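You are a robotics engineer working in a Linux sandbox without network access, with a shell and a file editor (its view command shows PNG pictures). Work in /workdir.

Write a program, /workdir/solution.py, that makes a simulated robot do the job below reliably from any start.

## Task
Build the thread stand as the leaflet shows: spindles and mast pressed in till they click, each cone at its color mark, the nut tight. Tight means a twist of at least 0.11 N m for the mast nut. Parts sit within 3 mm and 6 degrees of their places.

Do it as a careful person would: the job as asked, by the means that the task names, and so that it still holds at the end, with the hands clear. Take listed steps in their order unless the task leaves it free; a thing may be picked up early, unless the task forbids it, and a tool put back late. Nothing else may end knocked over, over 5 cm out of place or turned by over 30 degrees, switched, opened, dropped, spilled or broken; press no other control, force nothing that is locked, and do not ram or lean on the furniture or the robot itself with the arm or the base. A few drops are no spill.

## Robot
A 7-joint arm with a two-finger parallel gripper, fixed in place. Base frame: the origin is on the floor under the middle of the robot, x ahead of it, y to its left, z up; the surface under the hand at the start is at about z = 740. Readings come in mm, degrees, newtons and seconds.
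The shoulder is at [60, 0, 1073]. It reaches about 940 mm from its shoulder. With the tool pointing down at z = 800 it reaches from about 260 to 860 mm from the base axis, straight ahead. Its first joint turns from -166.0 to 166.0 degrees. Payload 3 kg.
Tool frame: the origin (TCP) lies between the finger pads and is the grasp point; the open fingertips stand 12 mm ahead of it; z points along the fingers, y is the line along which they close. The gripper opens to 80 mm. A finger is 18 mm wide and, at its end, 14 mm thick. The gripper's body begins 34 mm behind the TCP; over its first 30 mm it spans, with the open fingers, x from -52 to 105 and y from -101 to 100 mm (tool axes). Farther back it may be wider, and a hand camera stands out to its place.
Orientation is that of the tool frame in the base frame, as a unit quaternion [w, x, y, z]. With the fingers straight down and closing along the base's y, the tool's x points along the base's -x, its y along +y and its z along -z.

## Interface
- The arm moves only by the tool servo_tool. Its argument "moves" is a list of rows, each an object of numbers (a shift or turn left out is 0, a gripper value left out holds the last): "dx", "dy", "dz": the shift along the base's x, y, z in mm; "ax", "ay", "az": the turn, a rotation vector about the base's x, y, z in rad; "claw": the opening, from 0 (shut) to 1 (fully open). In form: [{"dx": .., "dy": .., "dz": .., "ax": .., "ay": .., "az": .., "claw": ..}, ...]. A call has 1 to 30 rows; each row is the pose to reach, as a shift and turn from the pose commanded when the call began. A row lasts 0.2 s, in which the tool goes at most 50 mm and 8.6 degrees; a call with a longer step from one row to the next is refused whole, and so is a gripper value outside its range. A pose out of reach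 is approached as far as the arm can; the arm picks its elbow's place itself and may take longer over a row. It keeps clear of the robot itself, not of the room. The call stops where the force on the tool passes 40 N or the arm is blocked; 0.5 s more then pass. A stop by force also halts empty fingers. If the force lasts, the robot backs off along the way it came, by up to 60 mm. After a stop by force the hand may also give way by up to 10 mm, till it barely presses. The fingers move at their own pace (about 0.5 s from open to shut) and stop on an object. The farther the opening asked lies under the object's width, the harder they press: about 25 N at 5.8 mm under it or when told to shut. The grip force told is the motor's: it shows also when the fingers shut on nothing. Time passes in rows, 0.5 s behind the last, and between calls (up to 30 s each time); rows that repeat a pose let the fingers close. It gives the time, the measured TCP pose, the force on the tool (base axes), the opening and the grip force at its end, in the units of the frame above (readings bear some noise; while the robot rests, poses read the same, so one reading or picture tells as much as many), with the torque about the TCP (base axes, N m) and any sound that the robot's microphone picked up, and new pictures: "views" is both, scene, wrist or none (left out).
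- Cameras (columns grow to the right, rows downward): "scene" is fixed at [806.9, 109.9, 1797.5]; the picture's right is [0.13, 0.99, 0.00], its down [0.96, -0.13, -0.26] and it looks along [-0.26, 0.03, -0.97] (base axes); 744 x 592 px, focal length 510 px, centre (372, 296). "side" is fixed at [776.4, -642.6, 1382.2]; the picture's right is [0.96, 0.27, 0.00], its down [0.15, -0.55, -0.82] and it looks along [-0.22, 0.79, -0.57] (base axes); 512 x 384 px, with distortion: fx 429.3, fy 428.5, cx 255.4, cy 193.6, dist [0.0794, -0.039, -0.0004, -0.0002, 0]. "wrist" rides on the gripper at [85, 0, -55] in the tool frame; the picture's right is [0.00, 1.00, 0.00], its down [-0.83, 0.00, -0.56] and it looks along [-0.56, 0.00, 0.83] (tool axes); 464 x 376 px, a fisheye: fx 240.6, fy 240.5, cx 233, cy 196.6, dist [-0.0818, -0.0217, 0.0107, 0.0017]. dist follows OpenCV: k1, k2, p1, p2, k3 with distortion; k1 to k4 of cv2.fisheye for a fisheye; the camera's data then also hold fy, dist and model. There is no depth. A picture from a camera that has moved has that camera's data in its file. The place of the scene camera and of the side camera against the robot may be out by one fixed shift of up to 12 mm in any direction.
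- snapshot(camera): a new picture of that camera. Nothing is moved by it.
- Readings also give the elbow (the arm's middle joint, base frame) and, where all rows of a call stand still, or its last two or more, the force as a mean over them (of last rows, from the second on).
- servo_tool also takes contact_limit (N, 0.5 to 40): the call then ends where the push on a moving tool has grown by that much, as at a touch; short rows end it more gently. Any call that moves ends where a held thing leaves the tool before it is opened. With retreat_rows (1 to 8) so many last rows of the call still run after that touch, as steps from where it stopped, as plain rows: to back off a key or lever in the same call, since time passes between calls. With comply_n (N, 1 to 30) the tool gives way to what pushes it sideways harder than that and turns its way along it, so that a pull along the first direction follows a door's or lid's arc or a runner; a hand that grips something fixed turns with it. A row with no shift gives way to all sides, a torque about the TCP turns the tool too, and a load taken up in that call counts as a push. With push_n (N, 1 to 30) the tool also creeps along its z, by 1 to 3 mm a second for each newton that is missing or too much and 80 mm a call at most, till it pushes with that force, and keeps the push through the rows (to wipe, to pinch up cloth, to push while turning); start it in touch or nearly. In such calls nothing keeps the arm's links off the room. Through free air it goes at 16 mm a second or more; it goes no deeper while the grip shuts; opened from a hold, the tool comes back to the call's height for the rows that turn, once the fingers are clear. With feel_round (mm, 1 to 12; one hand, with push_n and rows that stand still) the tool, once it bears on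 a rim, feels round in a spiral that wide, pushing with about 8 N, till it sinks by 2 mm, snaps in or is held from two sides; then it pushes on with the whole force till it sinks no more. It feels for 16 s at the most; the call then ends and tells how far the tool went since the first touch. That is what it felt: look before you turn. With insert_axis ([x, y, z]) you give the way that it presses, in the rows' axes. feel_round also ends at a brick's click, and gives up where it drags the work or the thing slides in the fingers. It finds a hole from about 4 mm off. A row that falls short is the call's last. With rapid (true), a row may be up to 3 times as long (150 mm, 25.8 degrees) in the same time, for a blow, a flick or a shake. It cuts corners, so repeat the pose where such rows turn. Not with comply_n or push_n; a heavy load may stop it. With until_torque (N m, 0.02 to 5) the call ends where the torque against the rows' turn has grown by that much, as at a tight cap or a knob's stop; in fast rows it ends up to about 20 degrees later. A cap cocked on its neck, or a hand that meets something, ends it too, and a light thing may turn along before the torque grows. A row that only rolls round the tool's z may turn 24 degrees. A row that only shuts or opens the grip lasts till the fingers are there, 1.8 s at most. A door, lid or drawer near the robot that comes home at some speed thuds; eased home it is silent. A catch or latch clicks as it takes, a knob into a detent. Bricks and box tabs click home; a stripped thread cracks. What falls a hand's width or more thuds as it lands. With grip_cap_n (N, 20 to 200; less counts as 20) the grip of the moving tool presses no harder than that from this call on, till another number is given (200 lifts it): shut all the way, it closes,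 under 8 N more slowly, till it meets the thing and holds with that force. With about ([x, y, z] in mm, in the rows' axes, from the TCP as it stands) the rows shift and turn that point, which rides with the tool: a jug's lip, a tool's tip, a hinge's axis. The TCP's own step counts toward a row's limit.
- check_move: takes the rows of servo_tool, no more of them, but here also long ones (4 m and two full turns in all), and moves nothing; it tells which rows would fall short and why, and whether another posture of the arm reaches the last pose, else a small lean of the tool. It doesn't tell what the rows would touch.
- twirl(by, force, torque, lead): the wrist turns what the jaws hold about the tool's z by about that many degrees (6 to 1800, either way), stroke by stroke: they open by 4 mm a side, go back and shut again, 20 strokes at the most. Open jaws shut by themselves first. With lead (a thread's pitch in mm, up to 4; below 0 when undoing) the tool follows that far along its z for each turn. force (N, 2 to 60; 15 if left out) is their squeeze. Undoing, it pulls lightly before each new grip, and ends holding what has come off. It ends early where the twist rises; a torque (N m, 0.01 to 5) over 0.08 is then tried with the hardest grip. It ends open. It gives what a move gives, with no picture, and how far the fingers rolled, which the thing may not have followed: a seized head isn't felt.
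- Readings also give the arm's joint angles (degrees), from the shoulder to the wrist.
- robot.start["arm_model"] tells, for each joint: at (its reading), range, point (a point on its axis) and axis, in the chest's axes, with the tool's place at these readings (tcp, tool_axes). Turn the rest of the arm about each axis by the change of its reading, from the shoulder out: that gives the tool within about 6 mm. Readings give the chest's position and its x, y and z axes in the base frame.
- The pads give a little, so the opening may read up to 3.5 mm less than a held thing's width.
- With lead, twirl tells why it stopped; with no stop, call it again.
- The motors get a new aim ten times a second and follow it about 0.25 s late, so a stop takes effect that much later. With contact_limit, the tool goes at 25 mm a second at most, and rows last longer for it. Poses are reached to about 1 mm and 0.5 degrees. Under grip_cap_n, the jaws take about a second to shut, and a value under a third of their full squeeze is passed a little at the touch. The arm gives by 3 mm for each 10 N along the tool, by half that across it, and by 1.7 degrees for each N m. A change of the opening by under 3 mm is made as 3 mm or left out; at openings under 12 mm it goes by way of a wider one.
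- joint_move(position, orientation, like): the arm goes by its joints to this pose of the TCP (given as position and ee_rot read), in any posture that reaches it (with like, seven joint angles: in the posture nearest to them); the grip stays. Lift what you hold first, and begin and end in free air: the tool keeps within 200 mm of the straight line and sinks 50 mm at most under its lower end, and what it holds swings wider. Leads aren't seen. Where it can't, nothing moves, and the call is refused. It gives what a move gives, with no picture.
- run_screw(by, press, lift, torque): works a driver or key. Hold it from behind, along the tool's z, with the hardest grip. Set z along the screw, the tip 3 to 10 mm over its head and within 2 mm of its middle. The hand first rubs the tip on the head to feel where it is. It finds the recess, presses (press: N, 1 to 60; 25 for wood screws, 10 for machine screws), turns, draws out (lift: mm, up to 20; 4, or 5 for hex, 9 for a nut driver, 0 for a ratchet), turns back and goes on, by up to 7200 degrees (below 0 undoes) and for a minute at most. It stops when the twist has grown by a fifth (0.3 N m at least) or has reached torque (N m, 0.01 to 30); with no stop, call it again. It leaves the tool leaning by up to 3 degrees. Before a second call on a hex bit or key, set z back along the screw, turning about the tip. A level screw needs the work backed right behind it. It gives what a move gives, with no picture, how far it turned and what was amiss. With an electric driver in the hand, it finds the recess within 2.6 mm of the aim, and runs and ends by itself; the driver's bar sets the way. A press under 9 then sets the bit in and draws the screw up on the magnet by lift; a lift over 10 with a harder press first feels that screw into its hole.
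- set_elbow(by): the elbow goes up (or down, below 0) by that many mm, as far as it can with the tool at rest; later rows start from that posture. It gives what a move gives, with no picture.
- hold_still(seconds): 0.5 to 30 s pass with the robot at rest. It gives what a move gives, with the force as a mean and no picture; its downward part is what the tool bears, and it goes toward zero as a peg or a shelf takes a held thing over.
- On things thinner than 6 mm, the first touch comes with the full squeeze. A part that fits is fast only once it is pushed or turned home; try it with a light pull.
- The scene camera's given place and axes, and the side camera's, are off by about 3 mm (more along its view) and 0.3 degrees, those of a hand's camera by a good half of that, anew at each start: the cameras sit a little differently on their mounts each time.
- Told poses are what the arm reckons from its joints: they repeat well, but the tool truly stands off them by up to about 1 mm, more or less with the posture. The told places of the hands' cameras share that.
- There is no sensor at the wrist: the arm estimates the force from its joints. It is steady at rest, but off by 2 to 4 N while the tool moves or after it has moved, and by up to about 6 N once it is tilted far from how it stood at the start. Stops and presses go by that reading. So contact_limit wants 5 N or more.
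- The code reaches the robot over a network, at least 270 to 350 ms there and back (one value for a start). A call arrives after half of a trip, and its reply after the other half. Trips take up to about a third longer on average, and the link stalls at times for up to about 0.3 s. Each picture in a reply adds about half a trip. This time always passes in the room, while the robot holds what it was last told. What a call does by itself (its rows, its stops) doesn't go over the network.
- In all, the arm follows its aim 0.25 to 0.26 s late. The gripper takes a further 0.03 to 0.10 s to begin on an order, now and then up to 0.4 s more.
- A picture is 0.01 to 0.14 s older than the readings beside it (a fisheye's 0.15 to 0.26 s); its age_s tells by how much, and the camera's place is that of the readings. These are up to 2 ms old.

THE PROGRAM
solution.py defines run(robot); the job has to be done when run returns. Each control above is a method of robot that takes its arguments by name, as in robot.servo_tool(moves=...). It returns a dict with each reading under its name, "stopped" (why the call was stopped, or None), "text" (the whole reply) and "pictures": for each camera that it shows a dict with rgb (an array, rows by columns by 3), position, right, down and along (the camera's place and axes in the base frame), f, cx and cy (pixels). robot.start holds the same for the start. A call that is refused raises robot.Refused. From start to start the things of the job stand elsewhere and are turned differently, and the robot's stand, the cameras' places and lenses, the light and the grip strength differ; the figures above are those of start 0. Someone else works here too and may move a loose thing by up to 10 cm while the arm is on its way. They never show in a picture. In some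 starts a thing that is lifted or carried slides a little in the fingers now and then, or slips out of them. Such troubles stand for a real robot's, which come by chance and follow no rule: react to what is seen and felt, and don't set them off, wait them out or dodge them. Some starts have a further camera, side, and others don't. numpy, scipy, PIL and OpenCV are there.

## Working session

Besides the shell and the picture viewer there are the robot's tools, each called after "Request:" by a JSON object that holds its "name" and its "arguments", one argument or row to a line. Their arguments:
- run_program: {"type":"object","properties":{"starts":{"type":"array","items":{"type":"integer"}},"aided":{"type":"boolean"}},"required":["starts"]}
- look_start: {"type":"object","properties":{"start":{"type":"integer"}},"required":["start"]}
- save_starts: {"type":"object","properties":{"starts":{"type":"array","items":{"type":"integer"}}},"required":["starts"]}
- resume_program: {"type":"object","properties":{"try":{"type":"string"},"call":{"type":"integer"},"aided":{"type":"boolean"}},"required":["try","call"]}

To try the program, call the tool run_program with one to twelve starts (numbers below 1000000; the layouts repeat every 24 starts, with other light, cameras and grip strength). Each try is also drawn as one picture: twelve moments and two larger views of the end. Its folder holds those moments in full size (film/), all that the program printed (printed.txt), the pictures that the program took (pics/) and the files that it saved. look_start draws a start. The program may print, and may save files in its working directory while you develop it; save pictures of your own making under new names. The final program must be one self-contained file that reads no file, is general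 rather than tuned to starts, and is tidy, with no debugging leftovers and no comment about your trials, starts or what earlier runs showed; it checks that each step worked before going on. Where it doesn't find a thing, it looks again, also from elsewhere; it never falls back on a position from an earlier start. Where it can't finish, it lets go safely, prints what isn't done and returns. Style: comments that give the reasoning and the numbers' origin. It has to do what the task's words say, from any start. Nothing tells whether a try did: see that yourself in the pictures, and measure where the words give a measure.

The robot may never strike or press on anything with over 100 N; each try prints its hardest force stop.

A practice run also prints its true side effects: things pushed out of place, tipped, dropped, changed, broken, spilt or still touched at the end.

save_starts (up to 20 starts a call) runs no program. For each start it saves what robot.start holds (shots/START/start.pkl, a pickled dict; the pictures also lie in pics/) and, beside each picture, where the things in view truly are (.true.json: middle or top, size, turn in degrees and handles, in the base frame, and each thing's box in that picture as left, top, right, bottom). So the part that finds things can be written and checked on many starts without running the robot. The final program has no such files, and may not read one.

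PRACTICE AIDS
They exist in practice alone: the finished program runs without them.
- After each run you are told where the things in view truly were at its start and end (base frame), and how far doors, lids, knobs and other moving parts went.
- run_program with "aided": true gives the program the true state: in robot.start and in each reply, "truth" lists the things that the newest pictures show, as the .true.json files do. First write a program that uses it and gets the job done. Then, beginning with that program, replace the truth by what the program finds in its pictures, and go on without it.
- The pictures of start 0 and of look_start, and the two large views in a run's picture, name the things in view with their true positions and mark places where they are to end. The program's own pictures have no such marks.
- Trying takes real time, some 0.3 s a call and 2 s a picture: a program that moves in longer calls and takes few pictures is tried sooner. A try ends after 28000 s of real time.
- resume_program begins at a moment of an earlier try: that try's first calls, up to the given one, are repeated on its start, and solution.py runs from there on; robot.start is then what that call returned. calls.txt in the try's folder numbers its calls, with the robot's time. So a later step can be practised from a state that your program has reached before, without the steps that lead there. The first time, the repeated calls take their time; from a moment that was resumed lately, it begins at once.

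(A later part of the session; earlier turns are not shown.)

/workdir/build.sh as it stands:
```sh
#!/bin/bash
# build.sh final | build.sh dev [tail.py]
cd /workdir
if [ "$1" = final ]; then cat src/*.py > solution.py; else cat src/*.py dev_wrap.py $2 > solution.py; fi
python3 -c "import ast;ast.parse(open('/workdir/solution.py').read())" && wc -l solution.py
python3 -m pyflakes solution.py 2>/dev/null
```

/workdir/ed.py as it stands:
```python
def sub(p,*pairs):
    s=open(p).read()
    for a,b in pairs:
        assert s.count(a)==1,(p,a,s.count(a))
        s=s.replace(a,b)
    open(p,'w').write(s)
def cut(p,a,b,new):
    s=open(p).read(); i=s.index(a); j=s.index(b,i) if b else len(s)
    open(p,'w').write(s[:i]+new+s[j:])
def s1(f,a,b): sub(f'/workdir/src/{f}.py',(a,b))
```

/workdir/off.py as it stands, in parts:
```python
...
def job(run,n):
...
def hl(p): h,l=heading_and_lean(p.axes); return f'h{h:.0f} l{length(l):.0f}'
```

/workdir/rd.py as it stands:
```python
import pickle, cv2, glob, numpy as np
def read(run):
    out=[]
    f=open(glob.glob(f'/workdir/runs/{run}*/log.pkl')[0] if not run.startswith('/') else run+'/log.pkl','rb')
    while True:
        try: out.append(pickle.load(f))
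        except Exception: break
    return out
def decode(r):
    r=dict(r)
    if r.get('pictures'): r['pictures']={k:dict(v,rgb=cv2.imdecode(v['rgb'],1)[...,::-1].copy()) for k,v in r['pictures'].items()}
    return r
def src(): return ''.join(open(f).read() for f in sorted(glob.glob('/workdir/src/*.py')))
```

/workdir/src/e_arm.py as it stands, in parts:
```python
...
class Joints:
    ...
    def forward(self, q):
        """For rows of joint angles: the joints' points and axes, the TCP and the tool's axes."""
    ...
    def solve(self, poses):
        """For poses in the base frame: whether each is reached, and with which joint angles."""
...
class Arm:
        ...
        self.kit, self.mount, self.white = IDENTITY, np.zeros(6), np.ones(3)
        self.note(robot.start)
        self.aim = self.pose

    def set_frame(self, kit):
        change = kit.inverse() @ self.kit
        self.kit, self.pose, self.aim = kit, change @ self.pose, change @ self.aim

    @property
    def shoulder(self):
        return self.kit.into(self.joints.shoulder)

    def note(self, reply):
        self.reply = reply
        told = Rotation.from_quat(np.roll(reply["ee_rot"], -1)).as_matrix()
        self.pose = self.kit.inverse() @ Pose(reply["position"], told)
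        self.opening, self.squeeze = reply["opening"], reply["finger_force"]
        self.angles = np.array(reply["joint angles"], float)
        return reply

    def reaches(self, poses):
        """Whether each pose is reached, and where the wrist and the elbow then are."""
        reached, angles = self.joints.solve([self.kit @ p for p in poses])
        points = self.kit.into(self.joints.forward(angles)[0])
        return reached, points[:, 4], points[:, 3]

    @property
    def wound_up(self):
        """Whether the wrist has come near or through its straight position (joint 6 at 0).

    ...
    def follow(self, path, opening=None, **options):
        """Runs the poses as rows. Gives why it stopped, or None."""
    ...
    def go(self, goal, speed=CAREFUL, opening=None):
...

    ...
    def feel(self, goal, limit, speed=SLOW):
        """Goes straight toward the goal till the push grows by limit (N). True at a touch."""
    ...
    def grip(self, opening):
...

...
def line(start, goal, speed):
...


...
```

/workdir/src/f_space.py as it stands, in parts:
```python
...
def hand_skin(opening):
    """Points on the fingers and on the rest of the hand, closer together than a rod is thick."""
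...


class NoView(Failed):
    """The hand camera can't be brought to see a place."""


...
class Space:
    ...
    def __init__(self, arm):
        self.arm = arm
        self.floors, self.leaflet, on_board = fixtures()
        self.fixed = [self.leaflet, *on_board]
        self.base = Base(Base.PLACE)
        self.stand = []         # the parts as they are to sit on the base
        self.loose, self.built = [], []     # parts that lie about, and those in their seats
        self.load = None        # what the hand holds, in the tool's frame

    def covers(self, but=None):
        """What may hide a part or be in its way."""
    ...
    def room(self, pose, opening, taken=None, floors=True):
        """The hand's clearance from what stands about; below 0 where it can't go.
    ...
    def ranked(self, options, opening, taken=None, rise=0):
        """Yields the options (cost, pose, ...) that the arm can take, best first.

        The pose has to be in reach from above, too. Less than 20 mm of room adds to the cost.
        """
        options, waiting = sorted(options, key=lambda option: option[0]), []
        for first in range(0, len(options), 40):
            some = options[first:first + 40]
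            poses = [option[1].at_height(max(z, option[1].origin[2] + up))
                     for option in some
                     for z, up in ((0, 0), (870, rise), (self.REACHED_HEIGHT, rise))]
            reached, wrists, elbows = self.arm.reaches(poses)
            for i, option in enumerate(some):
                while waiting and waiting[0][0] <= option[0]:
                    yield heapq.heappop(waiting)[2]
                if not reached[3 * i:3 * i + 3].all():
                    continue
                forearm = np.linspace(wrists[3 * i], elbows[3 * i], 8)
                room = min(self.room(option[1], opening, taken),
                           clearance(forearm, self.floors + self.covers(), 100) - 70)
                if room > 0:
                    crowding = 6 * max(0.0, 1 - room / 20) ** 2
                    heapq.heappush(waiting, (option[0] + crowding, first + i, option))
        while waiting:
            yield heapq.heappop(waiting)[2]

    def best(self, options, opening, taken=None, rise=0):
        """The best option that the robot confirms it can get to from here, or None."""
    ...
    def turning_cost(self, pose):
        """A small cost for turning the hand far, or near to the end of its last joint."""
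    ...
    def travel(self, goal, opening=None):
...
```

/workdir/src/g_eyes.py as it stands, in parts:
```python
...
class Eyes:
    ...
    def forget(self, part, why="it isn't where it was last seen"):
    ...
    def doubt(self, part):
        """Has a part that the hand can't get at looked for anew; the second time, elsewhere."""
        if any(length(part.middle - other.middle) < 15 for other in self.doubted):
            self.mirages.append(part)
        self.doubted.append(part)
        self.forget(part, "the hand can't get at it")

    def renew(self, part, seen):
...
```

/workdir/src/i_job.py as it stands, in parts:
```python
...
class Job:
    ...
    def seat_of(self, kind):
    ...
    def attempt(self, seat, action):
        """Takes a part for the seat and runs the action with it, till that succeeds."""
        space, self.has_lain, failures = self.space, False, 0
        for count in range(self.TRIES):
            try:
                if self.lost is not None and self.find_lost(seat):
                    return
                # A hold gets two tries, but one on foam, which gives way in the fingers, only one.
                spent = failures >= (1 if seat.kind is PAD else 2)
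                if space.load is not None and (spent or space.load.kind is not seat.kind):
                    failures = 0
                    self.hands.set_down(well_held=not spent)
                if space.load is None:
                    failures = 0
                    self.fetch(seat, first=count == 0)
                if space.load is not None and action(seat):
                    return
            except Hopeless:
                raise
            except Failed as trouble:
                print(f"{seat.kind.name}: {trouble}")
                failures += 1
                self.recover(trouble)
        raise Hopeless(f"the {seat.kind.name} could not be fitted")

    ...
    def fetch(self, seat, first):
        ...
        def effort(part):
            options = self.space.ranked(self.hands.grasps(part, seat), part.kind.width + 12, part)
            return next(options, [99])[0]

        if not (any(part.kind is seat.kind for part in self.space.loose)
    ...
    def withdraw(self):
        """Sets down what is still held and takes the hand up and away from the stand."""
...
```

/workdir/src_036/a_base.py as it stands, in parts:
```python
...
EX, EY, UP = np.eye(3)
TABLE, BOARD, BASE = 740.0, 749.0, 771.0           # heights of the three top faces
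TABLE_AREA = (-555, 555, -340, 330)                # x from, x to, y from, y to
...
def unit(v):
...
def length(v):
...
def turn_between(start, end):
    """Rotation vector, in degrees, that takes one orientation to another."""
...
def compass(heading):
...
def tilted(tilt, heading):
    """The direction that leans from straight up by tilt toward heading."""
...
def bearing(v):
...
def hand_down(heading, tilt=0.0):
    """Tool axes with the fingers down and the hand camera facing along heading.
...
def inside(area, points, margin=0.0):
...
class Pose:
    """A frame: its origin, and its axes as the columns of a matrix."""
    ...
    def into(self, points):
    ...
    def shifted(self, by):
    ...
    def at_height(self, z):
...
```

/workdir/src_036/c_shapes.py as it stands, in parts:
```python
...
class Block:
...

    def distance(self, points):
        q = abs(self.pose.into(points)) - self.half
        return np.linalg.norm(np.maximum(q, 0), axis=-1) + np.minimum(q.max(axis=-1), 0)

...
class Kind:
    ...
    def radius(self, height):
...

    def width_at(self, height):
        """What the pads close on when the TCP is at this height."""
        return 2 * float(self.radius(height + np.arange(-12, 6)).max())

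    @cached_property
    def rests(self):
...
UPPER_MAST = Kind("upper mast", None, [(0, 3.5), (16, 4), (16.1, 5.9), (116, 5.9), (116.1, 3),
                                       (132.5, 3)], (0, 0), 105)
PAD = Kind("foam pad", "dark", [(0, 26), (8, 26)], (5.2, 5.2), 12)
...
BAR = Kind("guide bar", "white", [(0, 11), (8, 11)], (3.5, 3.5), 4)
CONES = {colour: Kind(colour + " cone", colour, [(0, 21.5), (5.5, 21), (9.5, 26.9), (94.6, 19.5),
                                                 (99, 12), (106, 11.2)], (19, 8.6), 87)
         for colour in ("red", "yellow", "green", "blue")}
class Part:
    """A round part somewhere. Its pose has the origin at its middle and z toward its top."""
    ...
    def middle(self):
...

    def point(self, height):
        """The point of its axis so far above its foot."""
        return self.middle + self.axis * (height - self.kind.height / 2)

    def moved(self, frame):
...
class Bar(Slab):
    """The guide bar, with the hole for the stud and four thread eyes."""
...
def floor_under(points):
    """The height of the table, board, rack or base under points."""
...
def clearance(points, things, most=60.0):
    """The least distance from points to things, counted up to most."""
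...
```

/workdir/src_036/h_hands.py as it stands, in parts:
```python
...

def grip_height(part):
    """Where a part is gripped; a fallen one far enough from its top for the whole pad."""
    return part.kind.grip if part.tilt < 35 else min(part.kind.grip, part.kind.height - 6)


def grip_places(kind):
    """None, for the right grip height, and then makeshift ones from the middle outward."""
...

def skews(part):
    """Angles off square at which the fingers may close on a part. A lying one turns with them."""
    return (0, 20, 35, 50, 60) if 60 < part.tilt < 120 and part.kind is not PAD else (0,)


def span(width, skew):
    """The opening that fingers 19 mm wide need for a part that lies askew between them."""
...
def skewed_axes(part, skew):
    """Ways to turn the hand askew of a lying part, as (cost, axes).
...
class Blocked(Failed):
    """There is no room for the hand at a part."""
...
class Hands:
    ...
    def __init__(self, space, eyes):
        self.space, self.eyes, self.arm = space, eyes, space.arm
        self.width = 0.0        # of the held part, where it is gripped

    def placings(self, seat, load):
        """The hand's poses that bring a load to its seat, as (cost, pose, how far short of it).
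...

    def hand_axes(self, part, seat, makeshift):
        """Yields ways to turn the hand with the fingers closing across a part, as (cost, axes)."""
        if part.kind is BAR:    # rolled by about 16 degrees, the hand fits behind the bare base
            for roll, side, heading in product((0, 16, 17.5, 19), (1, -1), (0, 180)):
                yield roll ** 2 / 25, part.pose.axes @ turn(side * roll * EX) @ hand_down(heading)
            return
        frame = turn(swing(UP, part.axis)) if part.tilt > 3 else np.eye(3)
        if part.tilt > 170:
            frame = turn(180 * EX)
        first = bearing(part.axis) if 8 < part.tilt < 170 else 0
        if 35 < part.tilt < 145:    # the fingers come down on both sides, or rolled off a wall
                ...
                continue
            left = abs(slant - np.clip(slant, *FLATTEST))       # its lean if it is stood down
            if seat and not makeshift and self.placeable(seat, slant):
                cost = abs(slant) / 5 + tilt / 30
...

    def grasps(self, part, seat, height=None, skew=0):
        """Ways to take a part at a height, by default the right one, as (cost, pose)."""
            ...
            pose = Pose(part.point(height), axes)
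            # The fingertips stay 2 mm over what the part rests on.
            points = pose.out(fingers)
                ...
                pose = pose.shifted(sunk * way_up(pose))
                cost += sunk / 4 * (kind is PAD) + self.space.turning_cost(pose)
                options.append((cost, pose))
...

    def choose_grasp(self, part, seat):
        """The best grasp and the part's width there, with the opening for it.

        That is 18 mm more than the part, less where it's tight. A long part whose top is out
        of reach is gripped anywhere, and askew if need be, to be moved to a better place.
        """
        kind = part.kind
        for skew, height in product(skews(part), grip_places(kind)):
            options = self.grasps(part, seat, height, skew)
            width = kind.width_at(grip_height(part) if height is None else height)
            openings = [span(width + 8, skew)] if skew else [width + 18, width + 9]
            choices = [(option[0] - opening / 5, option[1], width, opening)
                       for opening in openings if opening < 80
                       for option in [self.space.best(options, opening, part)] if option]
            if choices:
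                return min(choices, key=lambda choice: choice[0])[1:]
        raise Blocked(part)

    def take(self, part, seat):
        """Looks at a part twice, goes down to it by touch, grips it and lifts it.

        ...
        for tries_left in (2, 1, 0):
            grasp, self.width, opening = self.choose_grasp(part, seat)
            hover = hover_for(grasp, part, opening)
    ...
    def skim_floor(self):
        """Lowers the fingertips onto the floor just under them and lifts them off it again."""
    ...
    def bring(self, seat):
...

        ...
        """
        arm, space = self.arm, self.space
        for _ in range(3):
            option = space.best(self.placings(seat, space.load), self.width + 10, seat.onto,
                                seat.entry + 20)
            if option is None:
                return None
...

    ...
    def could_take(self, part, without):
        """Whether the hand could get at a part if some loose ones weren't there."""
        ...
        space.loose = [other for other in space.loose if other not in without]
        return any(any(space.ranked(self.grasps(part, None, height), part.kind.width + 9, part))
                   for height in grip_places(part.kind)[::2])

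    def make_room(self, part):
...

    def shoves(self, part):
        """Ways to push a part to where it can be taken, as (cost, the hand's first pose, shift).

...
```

```bash
cd /workdir; cp -r src src_038; cat > /tmp/p.py <<'E'
from ed import *
s1('e_arm','''        """Whether each pose is reached, and where the wrist and the elbow then are."""
        reached, angles = self.joints.solve([self.kit @ p for p in poses])
        points = self.kit.into(self.joints.forward(angles)[0])
        return reached, points[:, 4], points[:, 3]
''','''        """Whether each pose is reached, and points that then lie 50 mm deep in the forearm."""
        reached, angles = self.joints.solve([self.kit @ p for p in poses])
        points, axes = self.joints.forward(angles)[:2]
        core = np.linspace(points[:, 4], points[:, 3], 8, axis=1)
        # Toward the wrist it is cranked to one side, along the sixth joint.
        return reached, self.kit.into(np.hstack([core, core[:, :4] + 80 * axes[:, 5:6]]))
''')
s1('f_space','''            reached, wrists, elbows = self.arm.reaches(poses)''','''            reached, forearms = self.arm.reaches(poses)''')
s1('f_space','''                forearm = np.linspace(wrists[3 * i], elbows[3 * i], 8)
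''','')
s1('f_space','''clearance(forearm, self.floors + self.covers(), 100) - 70)''','''clearance(forearms[3 * i], self.floors + self.covers(), 100) - 70)''')
s1('f_space','''        self.load = None        # what the hand holds, in the tool's frame
''','''        self.load = None        # what the hand holds, in the tool's frame
        self.snags = []         # poses of the hand in which the step in work has gone wrong
''')
s1('f_space','''        The pose has to be in reach from above, too. Less than 20 mm of room adds to the cost.
        """
        options, waiting = sorted(options, key=lambda option: option[0]), []
''','''        The pose has to be in reach from above, too. Less than 20 mm of room adds to the cost,
        and so does each snag in a like pose, so that a step isn't tried the same way forever.
        """
        options = [(cost + 10 * sum(alike(pose, snag) for snag in self.snags), pose, *more)
                   for cost, pose, *more in options]
        options, waiting = sorted(options, key=lambda option: option[0]), []
''')
s1('f_space','''class NoView(Failed):''','''def alike(pose, other):
    return (length(pose.origin - other.origin) < 100
            and length(turn_between(pose.axes, other.axes)) < 20)


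class NoView(Failed):''')
s1('i_job','''        space, self.has_lain, failures = self.space, False, 0
''','''        space, failures = self.space, 0
        self.has_lain, space.snags = False, []
''')
s1('i_job','''        arm, space = self.arm, self.space
        if isinstance(trouble, Lost):
''','''        arm, space = self.arm, self.space
        space.snags.append(arm.pose)
        if isinstance(trouble, Lost):
''')
s1('i_job','''            options = self.space.ranked(self.hands.grasps(part, seat), part.kind.width + 12, part)
            return next(options, [99])[0]
''','''            options = self.hands.grasps(part, grip_point(part), seat)
            return next(self.space.ranked(options, part.kind.width + 12, part), [99])[0]
''')
s1('c_shapes','''    def point(self, height):
        """The point of its axis so far above its foot."""
        return self.middle + self.axis * (height - self.kind.height / 2)
''','''    @property
    def lengthwise(self):
        """The vector from its middle to one end."""
        return self.axis * self.kind.height / 2

    def point(self, height):
        """The point of its axis so far above its foot."""
        return self.middle + self.axis * (height - self.kind.height / 2)

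    def width_at(self, point):
        """What the pads close on when the TCP is at this point."""
        height = (point - self.point(0)) @ self.axis
        return 2 * float(self.kind.radius(height + np.arange(-12, 6)).max())
''')
s1('c_shapes','''    def width_at(self, height):
        """What the pads close on when the TCP is at this height."""
        return 2 * float(self.radius(height + np.arange(-12, 6)).max())

''','')
s1('c_shapes','''    def distance(self, points):
        return self.BLOCK.distance(self.pose.into(points))
''','''    @property
    def lengthwise(self):
        return self.pose.axes[:, 0] * self.BLOCK.half[0]

    def distance(self, points):
        return self.BLOCK.distance(self.pose.into(points))
''')
H='/workdir/src/h_hands.py'
cut(H,'def grip_height(part):','def skews(part):','''def grip_point(part):
    """Where a part is gripped; a fallen one far enough from its top for the whole pad."""
    kind = part.kind
    return part.point(kind.grip if part.tilt < 35 else min(kind.grip, kind.height - 6))


def makeshift_points(part):
    """Other places at which a long part can be gripped, from its middle outward."""
    reach = length(part.lengthwise) - 12
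    offsets = sorted(np.linspace(-reach, reach, 9), key=abs) if reach > 20 else []
    return [part.middle + offset * unit(part.lengthwise) for offset in offsets]


''')
s1('h_hands','''        self.width = 0.0        # of the held part, where it is gripped
''','''        self.width = 0.0        # of the held part, where it is gripped
        self.makeshift = False  # whether the hold is only good for moving it to a better place
''')
s1('h_hands','def hand_axes(self, part, seat, makeshift):','def hand_axes(self, part, seat):')
s1('h_hands','if seat and not makeshift and self.placeable','if seat and self.placeable')
s1('h_hands','product((0, 16, 17.5, 19), (1, -1), (0, 180))','product((0, 6, 11, 16, 17.5, 19, 24), (1, -1), (0, 180))')
cut(H,'    def grasps(self, part, seat, height=None, skew=0):','            # The fingertips stay 2 mm','''    def grasps(self, part, point, seat=None, skew=0):
        """Ways to take a part at a point, as (cost, pose); those that suit the seat cost least."""
        fingers = hand_skin(round(span(part.width_at(point) + 8, skew)))[0]
        fingers, options = fingers[fingers[:, 2] > 0], []
        for cost, axes in skewed_axes(part, skew) if skew else self.hand_axes(part, seat):
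            pose = Pose(point, axes)
''')
s1('h_hands','cost += sunk / 4 * (kind is PAD)','cost += sunk / 4 * (part.kind is PAD)')
cut(H,'    def choose_grasp(self, part, seat):','    def take(self','''    def choose_grasp(self, part, seat):
        """The best grasp and the opening for it: 18 mm more than the part, less where it's tight.

        A long part whose right place is out of reach is gripped anywhere, askew if need be.
        """
        right = grip_point(part)
        for skew, point in product(skews(part), [right, *makeshift_points(part)]):
            self.width, self.makeshift = part.width_at(point), point is not right or skew > 0
            options = self.grasps(part, point, None if self.makeshift else seat, skew)
            openings = [span(self.width + spare, skew) for spare in ((8,) if skew else (18, 9))]
            choices = [(option[0] - opening / 5, option[1], opening)
                       for opening in openings if opening < 80
                       for option in [self.space.best(options, opening, part)] if option]
            if choices:
                return min(choices, key=lambda choice: choice[0])[1:]
        raise Blocked(part)

''')
s1('h_hands','grasp, self.width, opening = self.choose_grasp(part, seat)','grasp, opening = self.choose_grasp(part, seat)')
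s1('h_hands','''        arm, space = self.arm, self.space
        for _ in range(3):
            option = space.best(self.placings''','''        arm, space = self.arm, self.space
        if self.makeshift:
            return None
        for _ in range(3):
            option = space.best(self.placings''')
s1('h_hands','''        return any(any(space.ranked(self.grasps(part, None, height), part.kind.width + 9, part))
                   for height in grip_places(part.kind)[::2])
''','''        return any(any(space.ranked(self.grasps(part, point), part.kind.width + 9, part))
                   for point in [grip_point(part), *makeshift_points(part)[5:7]])
''')
cut(H,'    def shoves(self, part):',None,'''    def ways_out(self, part):
        """Yields shifts of a part along the floor, as (cost, shift).

        Best is one after which it can be taken; failing that, one toward more open ground.
        """
        walls = self.space.floors[2:] + self.space.covers(part)
        spine = part.middle + np.outer(np.linspace(-1, 1, 21), part.lengthwise)
        for heading in (bearing(part.lengthwise), bearing(-part.lengthwise), *range(0, 360, 45)):
            # A rod that is pushed on its side may roll back.
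            rolling = 8 * part.kind.rod * length(np.cross(part.axis, compass(heading)))
            for shift in np.outer((20, 40, 70, 110, 160), compass(heading)):
                moved = part.shifted(shift)
                swept = np.vstack(np.linspace(spine, spine + shift, 20))
                if not inside(TABLE_AREA, moved.middle, -60) or clearance(swept, walls, 1) < -2:
                    break
                if self.could_take(moved, [part]):
                    yield rolling + length(shift) / 20, shift
                    break
                yield rolling + 60 - clearance(moved.middle[None] + 50 * UP, walls, 100) / 3, shift

    def shoves(self, part):
        """Yields ways to shift a part, as (cost, the hand's first pose, shift, by its top).

        Where there is no room behind it, the fingertips can still draw it along by its top.
        """
        skin, fingers = part.skin(6), hand_skin(0)[0]
        over_middle = np.linalg.norm((skin - part.middle)[:, :2], axis=1) < 14
        top = np.r_[part.middle[:2], skin[over_middle | ~over_middle.any(), 2].max() + 3]
        for cost, shift in self.ways_out(part):
            way, side = unit(shift), np.cross(UP, unit(shift))
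            in_lane = skin[abs((skin - part.middle) @ side) < 20]
            rear = part.middle + way * ((in_lane - part.middle) @ way).min()
            for turned, tilt in product((0, 90, 180, 270), (0, 8, -8, 16, -16, 30, -30)):
                axes = hand_down(bearing(way) + turned, tilt)
                tips = fingers @ axes.T
                lowest = tips[tips[:, 2] < tips[:, 2].min() + 0.5].mean(axis=0)
                tips = tips[tips[:, 2] < lowest[2] + min(part.kind.width, 20)]
                effort = cost + abs(tilt) / 6 + self.space.turning_cost(Pose(top, axes))
                if length(shift) < 50:
                    yield effort + 8, Pose(top - lowest, axes), shift, True
                for aside in (0, 5, -5, 9, -9):
                    tip = way * ((tips @ way).max() + 4) + side * ((tips @ side).mean() + aside)
                    start = Pose(rear - tip, axes).at_height(floor_under(rear) + 2 - lowest[2])
                    yield effort + abs(aside) / 4, start, shift, False

    def shove(self, part):
        """Shifts a part along the floor with shut fingers. It has to be looked for afterward."""
        arm, space = self.arm, self.space
        self.eyes.doubt(part)
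        without = copy(space)
        without.loose = [other for other in space.loose if other is not part]
        for _, start, shift, by_top in islice(space.ranked(self.shoves(part), 0, part), 150):
            way = line(start, start.shifted(shift), 10)
            if all(without.room(pose, 0) > 0 for pose in way) and arm.reaches(way)[0].all():
                break
        else:
            self.eyes.forget(part, "the hand can't get at it")
        space.travel(start.shifted(40 * UP), 0)
        if by_top and arm.feel(start.shifted(-8 * UP), 5, 3):
            # The arm gives by 2 mm for some 6 N.
            arm.follow(line(arm.aim.shifted(-2 * UP), arm.aim.shifted(shift - 2 * UP), 4))
        elif not (by_top or arm.feel(start, 7, 6)):
            self.skim_floor()
            arm.feel(arm.aim.shifted(shift + 4 * unit(shift)), 10, 5)
        pushed = self.eyes.renew(part, part.shifted((arm.aim.origin - start.origin) * [1, 1, 0]))
        arm.go(arm.aim.shifted(40 * UP - 4 * unit(shift)))
        arm.grip(40)
        self.eyes.forget(pushed, "it was pushed out of a tight place")
''')
s1('g_eyes','''        """Has a part that the hand can't get at looked for anew; the second time, elsewhere."""
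        if any(length(part.middle - other.middle) < 15 for other in self.doubted):
            self.mirages.append(part)
        self.doubted.append(part)
        self.forget(part, "the hand can't get at it")
''','''        """Notes a part that the hand can't get at. If nothing moves it, it is taken for none."""
        if sum(length(part.middle - other.middle) < 12 for other in self.doubted) >= 2:
            self.mirages.append(part)
        self.doubted.append(part)
''')
E
python3 - < /tmp/p.py; grep -n "width_at\|grip_height\|grip_places" src/*.py | cut -c1-130; awk 'length>100{print FILENAME": "FNR}' src/*.py
cat > gap.py <<'E'
from off import *
import sys
which,seed=sys.argv[1],int(sys.argv[2])
j=job('025_start147',{'mast':17,'cone':16,'bar0':0,'bar':18}[which]); j.space.loose=[]
j.space.travel(Pose([0,-200,1050],hand_down(90)))
kind={'mast':UPPER_MAST,'cone':CONES['blue']}.get(which,BAR)
seat=j.seat_of(kind)
rng=np.random.default_rng(seed); res=[]
tilt,h=min(kind.rests,key=lambda r:abs(r[0]-90))
while len(res)<int(sys.argv[3]):
    if kind is BAR:
        y=rng.uniform(-52,22); p=Bar([rng.uniform(-30,30),y,753 if y<-25 else 765],rng.uniform(-6,6))
        if not res: p=Bar([-13.6,-38.5,753.3],3.3)
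        if clearance(p.shifted(4.1*UP*(y>-25)).skin(5),j.space.covers()+j.space.floors[2:],5)<0: continue
    else:
        p=Part(kind,[rng.uniform(-170,170),rng.uniform(-57,28),BOARD+h],tilted(tilt,rng.uniform(0,360)))
        if clearance(p.skin(5),j.space.covers()+j.space.floors[2:],5)<0: continue
    j.space.loose=[p]; t=time.time()
    try: g=j.hands.choose_grasp(p,seat); r='grasp'
    except Blocked:
        r='NONE'; without=copy(j.space); without.loose=[]
        for c,start,shift,top in islice(j.space.ranked(j.hands.shoves(p),0,p),150):
            way=line(start,start.shifted(shift),10)
            if all(without.room(q,0)>0 for q in way) and j.arm.reaches(way)[0].all(): r=f'shove {shift} top {top} cost {c:.0f} {hl(start)}'; break
    res.append(r)
    if r!='grasp' or kind is BAR: print(p.middle[:2],round(bearing(p.lengthwise)),r,r=='grasp' and (p.pose.into(g[0].origin),hl(g[0])),round(time.time()-t),flush=True)
print({k:sum(r.startswith(k) for r in res) for k in('grasp','shove','NONE')})
E
export OMP_NUM_THREADS=1; (timeout 300 python3 gap.py mast 1 30; timeout 250 python3 gap.py bar0 1 8) > /tmp/o1 2>&1 & (timeout 300 python3 gap.py cone 2 20; timeout 250 python3 gap.py bar 1 8) > /tmp/o2 2>&1; wait; cat /tmp/o1 /tmp/o2
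```

```text
src/c_shapes.py:104:    def width_at(self, point):
src/h_hands.py:175:        fingers = hand_skin(round(span(part.width_at(point) + 8, skew)))[0]
src/h_hands.py:195:            self.width, self.makeshift = part.width_at(point), point is not right or skew > 0
[-75.9 -43.3] -11 shove [20.  0.  0.] top False cost 52 h-90 l0 False 14
[-18.1 -25.4] 172 NONE False 29
[ 12.6 -18.7] -15 shove [-38.6  10.6   0. ] top False cost 42 h-105 l8 False 27
[-123.1   26.6] 1 shove [70.  0.  0.] top False cost 51 h90 l8 False 35
[18.3 21.7] 1 shove [40.  0.  0.] top False cost 48 h90 l8 False 46
[  6.1 -46.1] -171 NONE False 20
{'grasp': 24, 'shove': 4, 'NONE': 2}
[-13.6 -38.5] 3 shove [14.1 14.1  0. ] top False cost 1 h135 l0 False 1
[-11.3  18.2] -1 shove [ -0. -20.   0.] top True cost 9 h90 l0 False 6
[ 15.2 -50. ] 0 shove [28.3 28.3  0. ] top False cost 2 h135 l0 False 1
[-22.  -18.4] -1 grasp (array([ 0. , -0.6,  3.3]), 'h179 l11') 0
[13.5 19.2] 0 shove [ -0. -20.   0.] top True cost 9 h90 l0 False 6
[-23.  -13.8] 1 grasp (array([ 0. , -0.6,  3.3]), 'h-179 l11') 0
[  1.7 -49.1] 0 shove [110.   0.   0.] top False cost 6 h90 l0 False 1
[-14.4  -8.1] 4 grasp (array([-0. , -1.5,  5.3]), 'h-176 l16') 0
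{'grasp': 3, 'shove': 5, 'NONE': 0}
[21.4  8.5] 23 shove [40.  0.  0.] top True cost 13 h90 l16 False 49
[158.5  14.8] -174 shove [ -0. -20.   0.] top True cost 9 h90 l0 False 50
[-28.2  -6.8] -27 shove [-20.   0.   0.] top True cost 46 h90 l16 False 51
[ 1.9 17.5] 178 shove [ -0. -20.   0.] top True cost 47 h90 l16 False 74
[-13.6 -38.5] 3 shove [69.9  4.   0. ] top False cost 49 h-87 l0 False 8
[-11.3  18.2] -1 shove [20.  -0.3  0. ] top False cost 45 h89 l8 False 17
[ 15.2 -50. ] 0 shove [20.  0.  0.] top False cost 53 h-90 l0 False 7
[-22.  -18.4] -1 NONE False 19
[13.5 19.2] 0 shove [20.  0.  0.] top False cost 47 h90 l8 False 19
[-23.  -13.8] 1 NONE False 20
[  1.7 -49.1] 0 shove [40.  0.  0.] top False cost 53 h-90 l0 False 8
[-14.4  -8.1] 4 NONE False 20
{'grasp': 0, 'shove': 5, 'NONE': 3}
```

```bash
cd /workdir; cat > /tmp/p.py <<'E'
from ed import *
s1('h_hands','''        skin, fingers = part.skin(6), hand_skin(0)[0]
        over_middle = np.linalg.norm((skin - part.middle)[:, :2], axis=1) < 14
        top = np.r_[part.middle[:2], skin[over_middle | ~over_middle.any(), 2].max() + 3]
''','''        skin, fingers, tops = part.skin(6), hand_skin(0)[0], {}
        for share in (0, -0.6, 0.6):
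            column = part.middle + share * part.lengthwise + np.outer(np.arange(0, 150, 0.5), UP)
            tops[share] = column[(part.distance(column) > 3).argmax()]
''')
s1('h_hands','''                effort = cost + abs(tilt) / 6 + self.space.turning_cost(Pose(top, axes))
                if length(shift) < 50:
                    yield effort + 8, Pose(top - lowest, axes), shift, True
''','''                effort = cost + abs(tilt) / 6 + self.space.turning_cost(Pose(rear, axes))
                for share, top in tops.items() if length(shift) < 50 else ():
                    yield effort + 8 + 5 * abs(share), Pose(top - lowest, axes), shift, True
''')
s1('h_hands','''                    start = Pose(rear - tip, axes).at_height(floor_under(rear) + 2 - lowest[2])
                    yield effort + abs(aside) / 4, start, shift, False
''','''                    z = floor_under(part.middle) + 2 - lowest[2]
                    yield effort + abs(aside) / 4, Pose(rear - tip, axes).at_height(z), shift, False
''')
E
python3 - < /tmp/p.py; awk 'length>100{print FILENAME": "FNR}' src/*.py
export OMP_NUM_THREADS=1; (timeout 300 python3 gap.py mast 1 30; timeout 250 python3 gap.py bar0 1 4) > /tmp/o1 2>&1 & (timeout 250 python3 gap.py bar 1 8) > /tmp/o2 2>&1; wait; cat /tmp/o1 /tmp/o2
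python3 mkres.py 038_start167 77; cat > tail_x.py <<'E'

def after(job):
    job.attempt(job.seat_of(BAR), job.park); job.withdraw()
E
./build.sh dev "tail_res.py tail_x.py"
```

```text
[-75.9 -43.3] -11 shove [20.  0.  0.] top False cost 52 h-90 l0 False 14
[-18.1 -25.4] 172 shove [20.  0.  0.] top True cost 61 h90 l30 False 28
[ 12.6 -18.7] -15 shove [-38.6  10.6   0. ] top False cost 42 h-105 l8 False 25
[-123.1   26.6] 1 shove [70.  0.  0.] top False cost 51 h90 l8 False 32
[18.3 21.7] 1 shove [40.  0.  0.] top False cost 48 h90 l8 False 42
[  6.1 -46.1] -171 NONE False 20
{'grasp': 24, 'shove': 5, 'NONE': 1}
[-13.6 -38.5] 3 shove [109.8   6.3   0. ] top False cost 6 h93 l0 False 1
[-11.3  18.2] -1 shove [ -0. -20.   0.] top True cost 9 h90 l0 False 6
[ 15.2 -50. ] 0 shove [70.   0.6  0. ] top False cost 4 h90 l0 False 1
[-22.  -18.4] -1 grasp (array([ 0. , -0.6,  3.3]), 'h179 l11') 0
{'grasp': 1, 'shove': 3, 'NONE': 0}
[-13.6 -38.5] 3 shove [69.9  4.   0. ] top False cost 48 h-87 l0 False 7
[-11.3  18.2] -1 shove [20.  -0.3  0. ] top False cost 45 h89 l8 False 17
[ 15.2 -50. ] 0 shove [20.  0.  0.] top False cost 52 h-90 l0 False 6
[-22.  -18.4] -1 shove [-20.    0.4   0. ] top True cost 55 h89 l30 False 22
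[13.5 19.2] 0 shove [20.  0.  0.] top False cost 47 h90 l8 False 20
[-23.  -13.8] 1 shove [-20.   0.   0.] top True cost 54 h90 l30 False 22
[  1.7 -49.1] 0 shove [40.  0.  0.] top False cost 52 h-90 l0 False 7
[-14.4  -8.1] 4 shove [-20.   0.   0.] top True cost 53 h90 l30 False 22
{'grasp': 0, 'shove': 8, 'NONE': 0}
2941 solution.py
```

Request:
{"name": "resume_program", "arguments": {
  "try": "038_start167",
  "call": 77
}}

```text
start 167: the program ran to its end; ended at 370 s after 124 calls; force stops 0; side effects: none; picture: runs/039_start167/film.png
truly, at the start (base frame, mm): foam pad middle [339.0, 367.0, 753.0], turned 12.0 degrees; cone holder middle [390.0, 101.0, 768.0], turned 89.0 degrees; yellow thread cone middle [833.0, -136.0, 802.0], turned -124.0 degrees; foam pad middle [384.0, 194.0, 753.0], turned -154.0 degrees; cone holder middle [602.0, -153.0, 759.0], turned -87.0 degrees; green thread cone middle [800.0, 1.0, 802.0], turned -45.0 degrees; foam pad middle [441.0, 509.0, 750.0], turned -109.0 degrees; cone holder middle [469.0, 19.0, 768.0], turned -56.0 degrees; red thread cone middle [726.0, -73.0, 802.0], turned -45.0 degrees; foam pad middle [318.0, 247.0, 753.0], turned -123.0 degrees; cone holder middle [549.0, -36.0, 768.0], turned 58.0 degrees; blue thread cone middle [910.0, -52.0, 802.0], turned -127.0 degrees; thread guide bar middle [673.0, 206.0, 765.0], turned -45.0 degrees; spindle middle [394.0, 472.0, 794.0], turned -45.0 degrees; spindle middle [422.0, 443.0, 794.0], turned -45.0 degrees; spindle middle [450.0, 415.0, 794.0], turned -45.0 degrees
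truly, at the end (base frame, mm): foam pad middle [339.0, 367.0, 753.0], turned 12.0 degrees; cone holder middle [390.0, 101.0, 768.0], turned 89.0 degrees; yellow thread cone middle [833.0, -136.0, 802.0], turned -124.0 degrees; foam pad middle [384.0, 194.0, 753.0], turned -154.0 degrees; cone holder middle [602.0, -153.0, 759.0], turned -87.0 degrees; green thread cone middle [800.0, 1.0, 802.0], turned -45.0 degrees; foam pad middle [441.0, 509.0, 750.0], turned -109.0 degrees; cone holder middle [469.0, 19.0, 768.0], turned -56.0 degrees; red thread cone middle [726.0, -73.0, 802.0], turned -45.0 degrees; foam pad middle [318.0, 248.0, 753.0], turned -123.0 degrees; cone holder middle [549.0, -36.0, 768.0], turned 58.0 degrees; blue thread cone middle [910.0, -52.0, 802.0], turned -127.0 degrees; thread guide bar middle [243.0, 483.0, 744.0], turned 45.0 degrees; spindle middle [394.0, 472.0, 794.0], turned -45.0 degrees; spindle middle [422.0, 443.0, 794.0], turned -45.0 degrees; spindle middle [450.0, 415.0, 794.0], turned -45.0 degrees
guide bar: it was pushed out of a tight place
guide bar: it was pushed out of a tight place
guide bar: it was pushed out of a tight place
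guide bar: it was pushed out of a tight place
guide bar: it was pushed out of a tight place
calls 201 time 370 real 207
```

```bash
cd /workdir; ls src; wc -l src/*; ls runs | tail -8; cut -c1-220 runs/039_start167/log.txt | head -150
```

```text
a_base.py
b_view.py
c_shapes.py
d_fit.py
e_arm.py
f_space.py
g_eyes.py
h_hands.py
i_job.py
z_run.py
   153 src/a_base.py
   203 src/b_view.py
   292 src/c_shapes.py
   477 src/d_fit.py
   299 src/e_arm.py
   271 src/f_space.py
   288 src/g_eyes.py
   513 src/h_hands.py
   317 src/i_job.py
     4 src/z_run.py
  2817 total
038_start170
038_start171
038_start172
038_start173
038_start174
038_start175
038_start176
039_start167
[86 t128] noted guide bar [' [-13.4 -38.6 753. ] T0.0/-1 yaw 3.3 ']
[89 t136] look_at guide bar [-13.4 -38.5 753.6] T0.1/2 yaw 3.3 L 0.92 was [ 0.  -0.1 -0.6] 
[89 t136] SEARCH guide bar [-13.4 -38.5 753.6] T0.1/2 yaw 3.3
[89 t136] take FAILED Blocked the hand can't get at it guide bar [-13.4 -38.5 753.6] T0.1/2 yaw 3.3
[91 t146]     servo_tool {'contact_limit': 5} z 769.0 F [-0.5 -0.9  0.7] op 0.0 ['stopped in row 18: touch']
[94 t151] make_room FAILED Lost it was pushed out of a tight place guide bar [-13.4 -38.5 753.6] T0.1/2 yaw 3.3
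[104 t164] noted guide bar [' [ -4.4 -31.3 753. ] T0.2/-2 yaw 0.1 ']
[107 t171] look_at guide bar [ -4.5 -31.3 753.4] T0.1/-2 yaw 0.1 L 0.92 was [ 0.1  0.1 -0.4] 
[107 t171] SEARCH guide bar [ -4.5 -31.3 753.4] T0.1/-2 yaw 0.1
[107 t171] take FAILED Blocked the hand can't get at it guide bar [ -4.5 -31.3 753.4] T0.1/-2 yaw 0.1
[109 t181]     servo_tool {'contact_limit': 7} z 763.2 F [0.7 0.4 0.3] op 0.0 []
[110 t183]     servo_tool {'contact_limit': 5} z 761.0 F [ 0.4 -1.5  0.1] op 0.0 ['stopped in row 6: touch']
[112 t187]     servo_tool {'contact_limit': 10} z 762.3 F [-0.2  0.5  0.2] op 0.0 []
[114 t190] make_room FAILED Lost it was pushed out of a tight place guide bar [ -4.5 -31.3 753.4] T0.1/-2 yaw 0.1
[124 t203] noted guide bar [' [ -4.1 -50.6 753.3] T0.1/2 yaw -0.0 ']
[127 t209] look_at guide bar [ -4.  -50.1 752.8] T0.1/-2 yaw 0.0 L 0.9 was [-0.1 -0.5  0.5] 
[127 t209] SEARCH guide bar [ -4.  -50.1 752.8] T0.1/-2 yaw 0.0
[127 t209] take FAILED Blocked the hand can't get at it guide bar [ -4.  -50.1 752.8] T0.1/-2 yaw 0.0
[129 t219]     servo_tool {'contact_limit': 5} z 770.2 F [ 1.  -1.   0.8] op 0.0 ['stopped in row 17: touch']
[132 t225] make_room FAILED Lost it was pushed out of a tight place guide bar [ -4.  -50.1 752.8] T0.1/-2 yaw 0.0
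[142 t238] noted guide bar [' [-22.8 -31.1 752.7] T0.0/-19 yaw 0.0 ']
[145 t244] look_at guide bar [-23.1 -31.1 753.5] T0.1/1 yaw 0.1 L 0.91 was [ 0.3 -0.1 -0.9] 
[145 t244] SEARCH guide bar [-23.1 -31.1 753.5] T0.1/1 yaw 0.1
[145 t244] take FAILED Blocked the hand can't get at it guide bar [-23.1 -31.1 753.5] T0.1/1 yaw 0.1
[147 t260]     servo_tool {'contact_limit': 7} z 763.3 F [-0.9 -1.3 -0.1] op 0.0 []
[148 t262]     servo_tool {'contact_limit': 5} z 760.9 F [-1.1 -0.5 -0.5] op 0.0 ['stopped in row 6: touch']
[150 t265]     servo_tool {'contact_limit': 10} z 762.3 F [ 1.2 -1.8 -0.6] op 0.0 ['stopped in row 7: touch']
[152 t269] make_room FAILED Lost it was pushed out of a tight place guide bar [-23.1 -31.1 753.5] T0.1/1 yaw 0.1
[162 t284] noted guide bar [' [-36.7 -31.6 753.1] T0.3/1 yaw 0.6 ']
[165 t291] look_at guide bar [-37.  -31.8 753.5] T0.1/2 yaw 0.4 L 0.91 was [ 0.3  0.2 -0.5] 
[165 t291] SEARCH guide bar [-37.  -31.8 753.5] T0.1/2 yaw 0.4
[165 t291] take FAILED Blocked the hand can't get at it guide bar [-37.  -31.8 753.5] T0.1/2 yaw 0.4
[167 t307]     servo_tool {'contact_limit': 5} z 768.9 F [ 0.1 -1.4  0.5] op 0.0 ['stopped in row 18: touch']
[170 t312] make_room FAILED Lost it was pushed out of a tight place guide bar [-37.  -31.8 753.5] T0.1/2 yaw 0.4
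[180 t327] noted guide bar [' [-29.6 -24.  753.2] T0.1/5 yaw 6.0 ']
[183 t334] look_at guide bar [-29.6 -23.7 753.8] T0.0/3 yaw 6.0 L 0.91 was [ 0.  -0.3 -0.6] 
[183 t334] SEARCH guide bar [-29.6 -23.7 753.8] T0.0/3 yaw 6.0
[187 t339] look_at guide bar [-29.5 -24.1 754.1] T0.6/-174 yaw 5.9 L 0.9 was [-0.1  0.4 -0.3] 
[190 t343] look_again guide bar [-29.5 -24.3 753.6] T0.2/-173 yaw 5.9 L 0.88 was [0.  0.2 0.5] 
[193 t348]     servo_tool {'contact_limit': 7} z 765.8 F [-0.1 -0.6 -0.3] op 31.0 []
[195 t351] TOOK guide bar head -174 lean 6 slant 0 op 20.9 25.0 load [-0.1  0.  12.5]
[198 t360]     servo_tool {'contact_limit': 5} z 758.2 F [-0.4 -0.1  0.7] op 20.9 ['stopped in row 8: touch']
[200 t364] SET DOWN guide bar [-500.  -109.7  744. ] T0.0/0 yaw 89.9 head -90 lean 0
```

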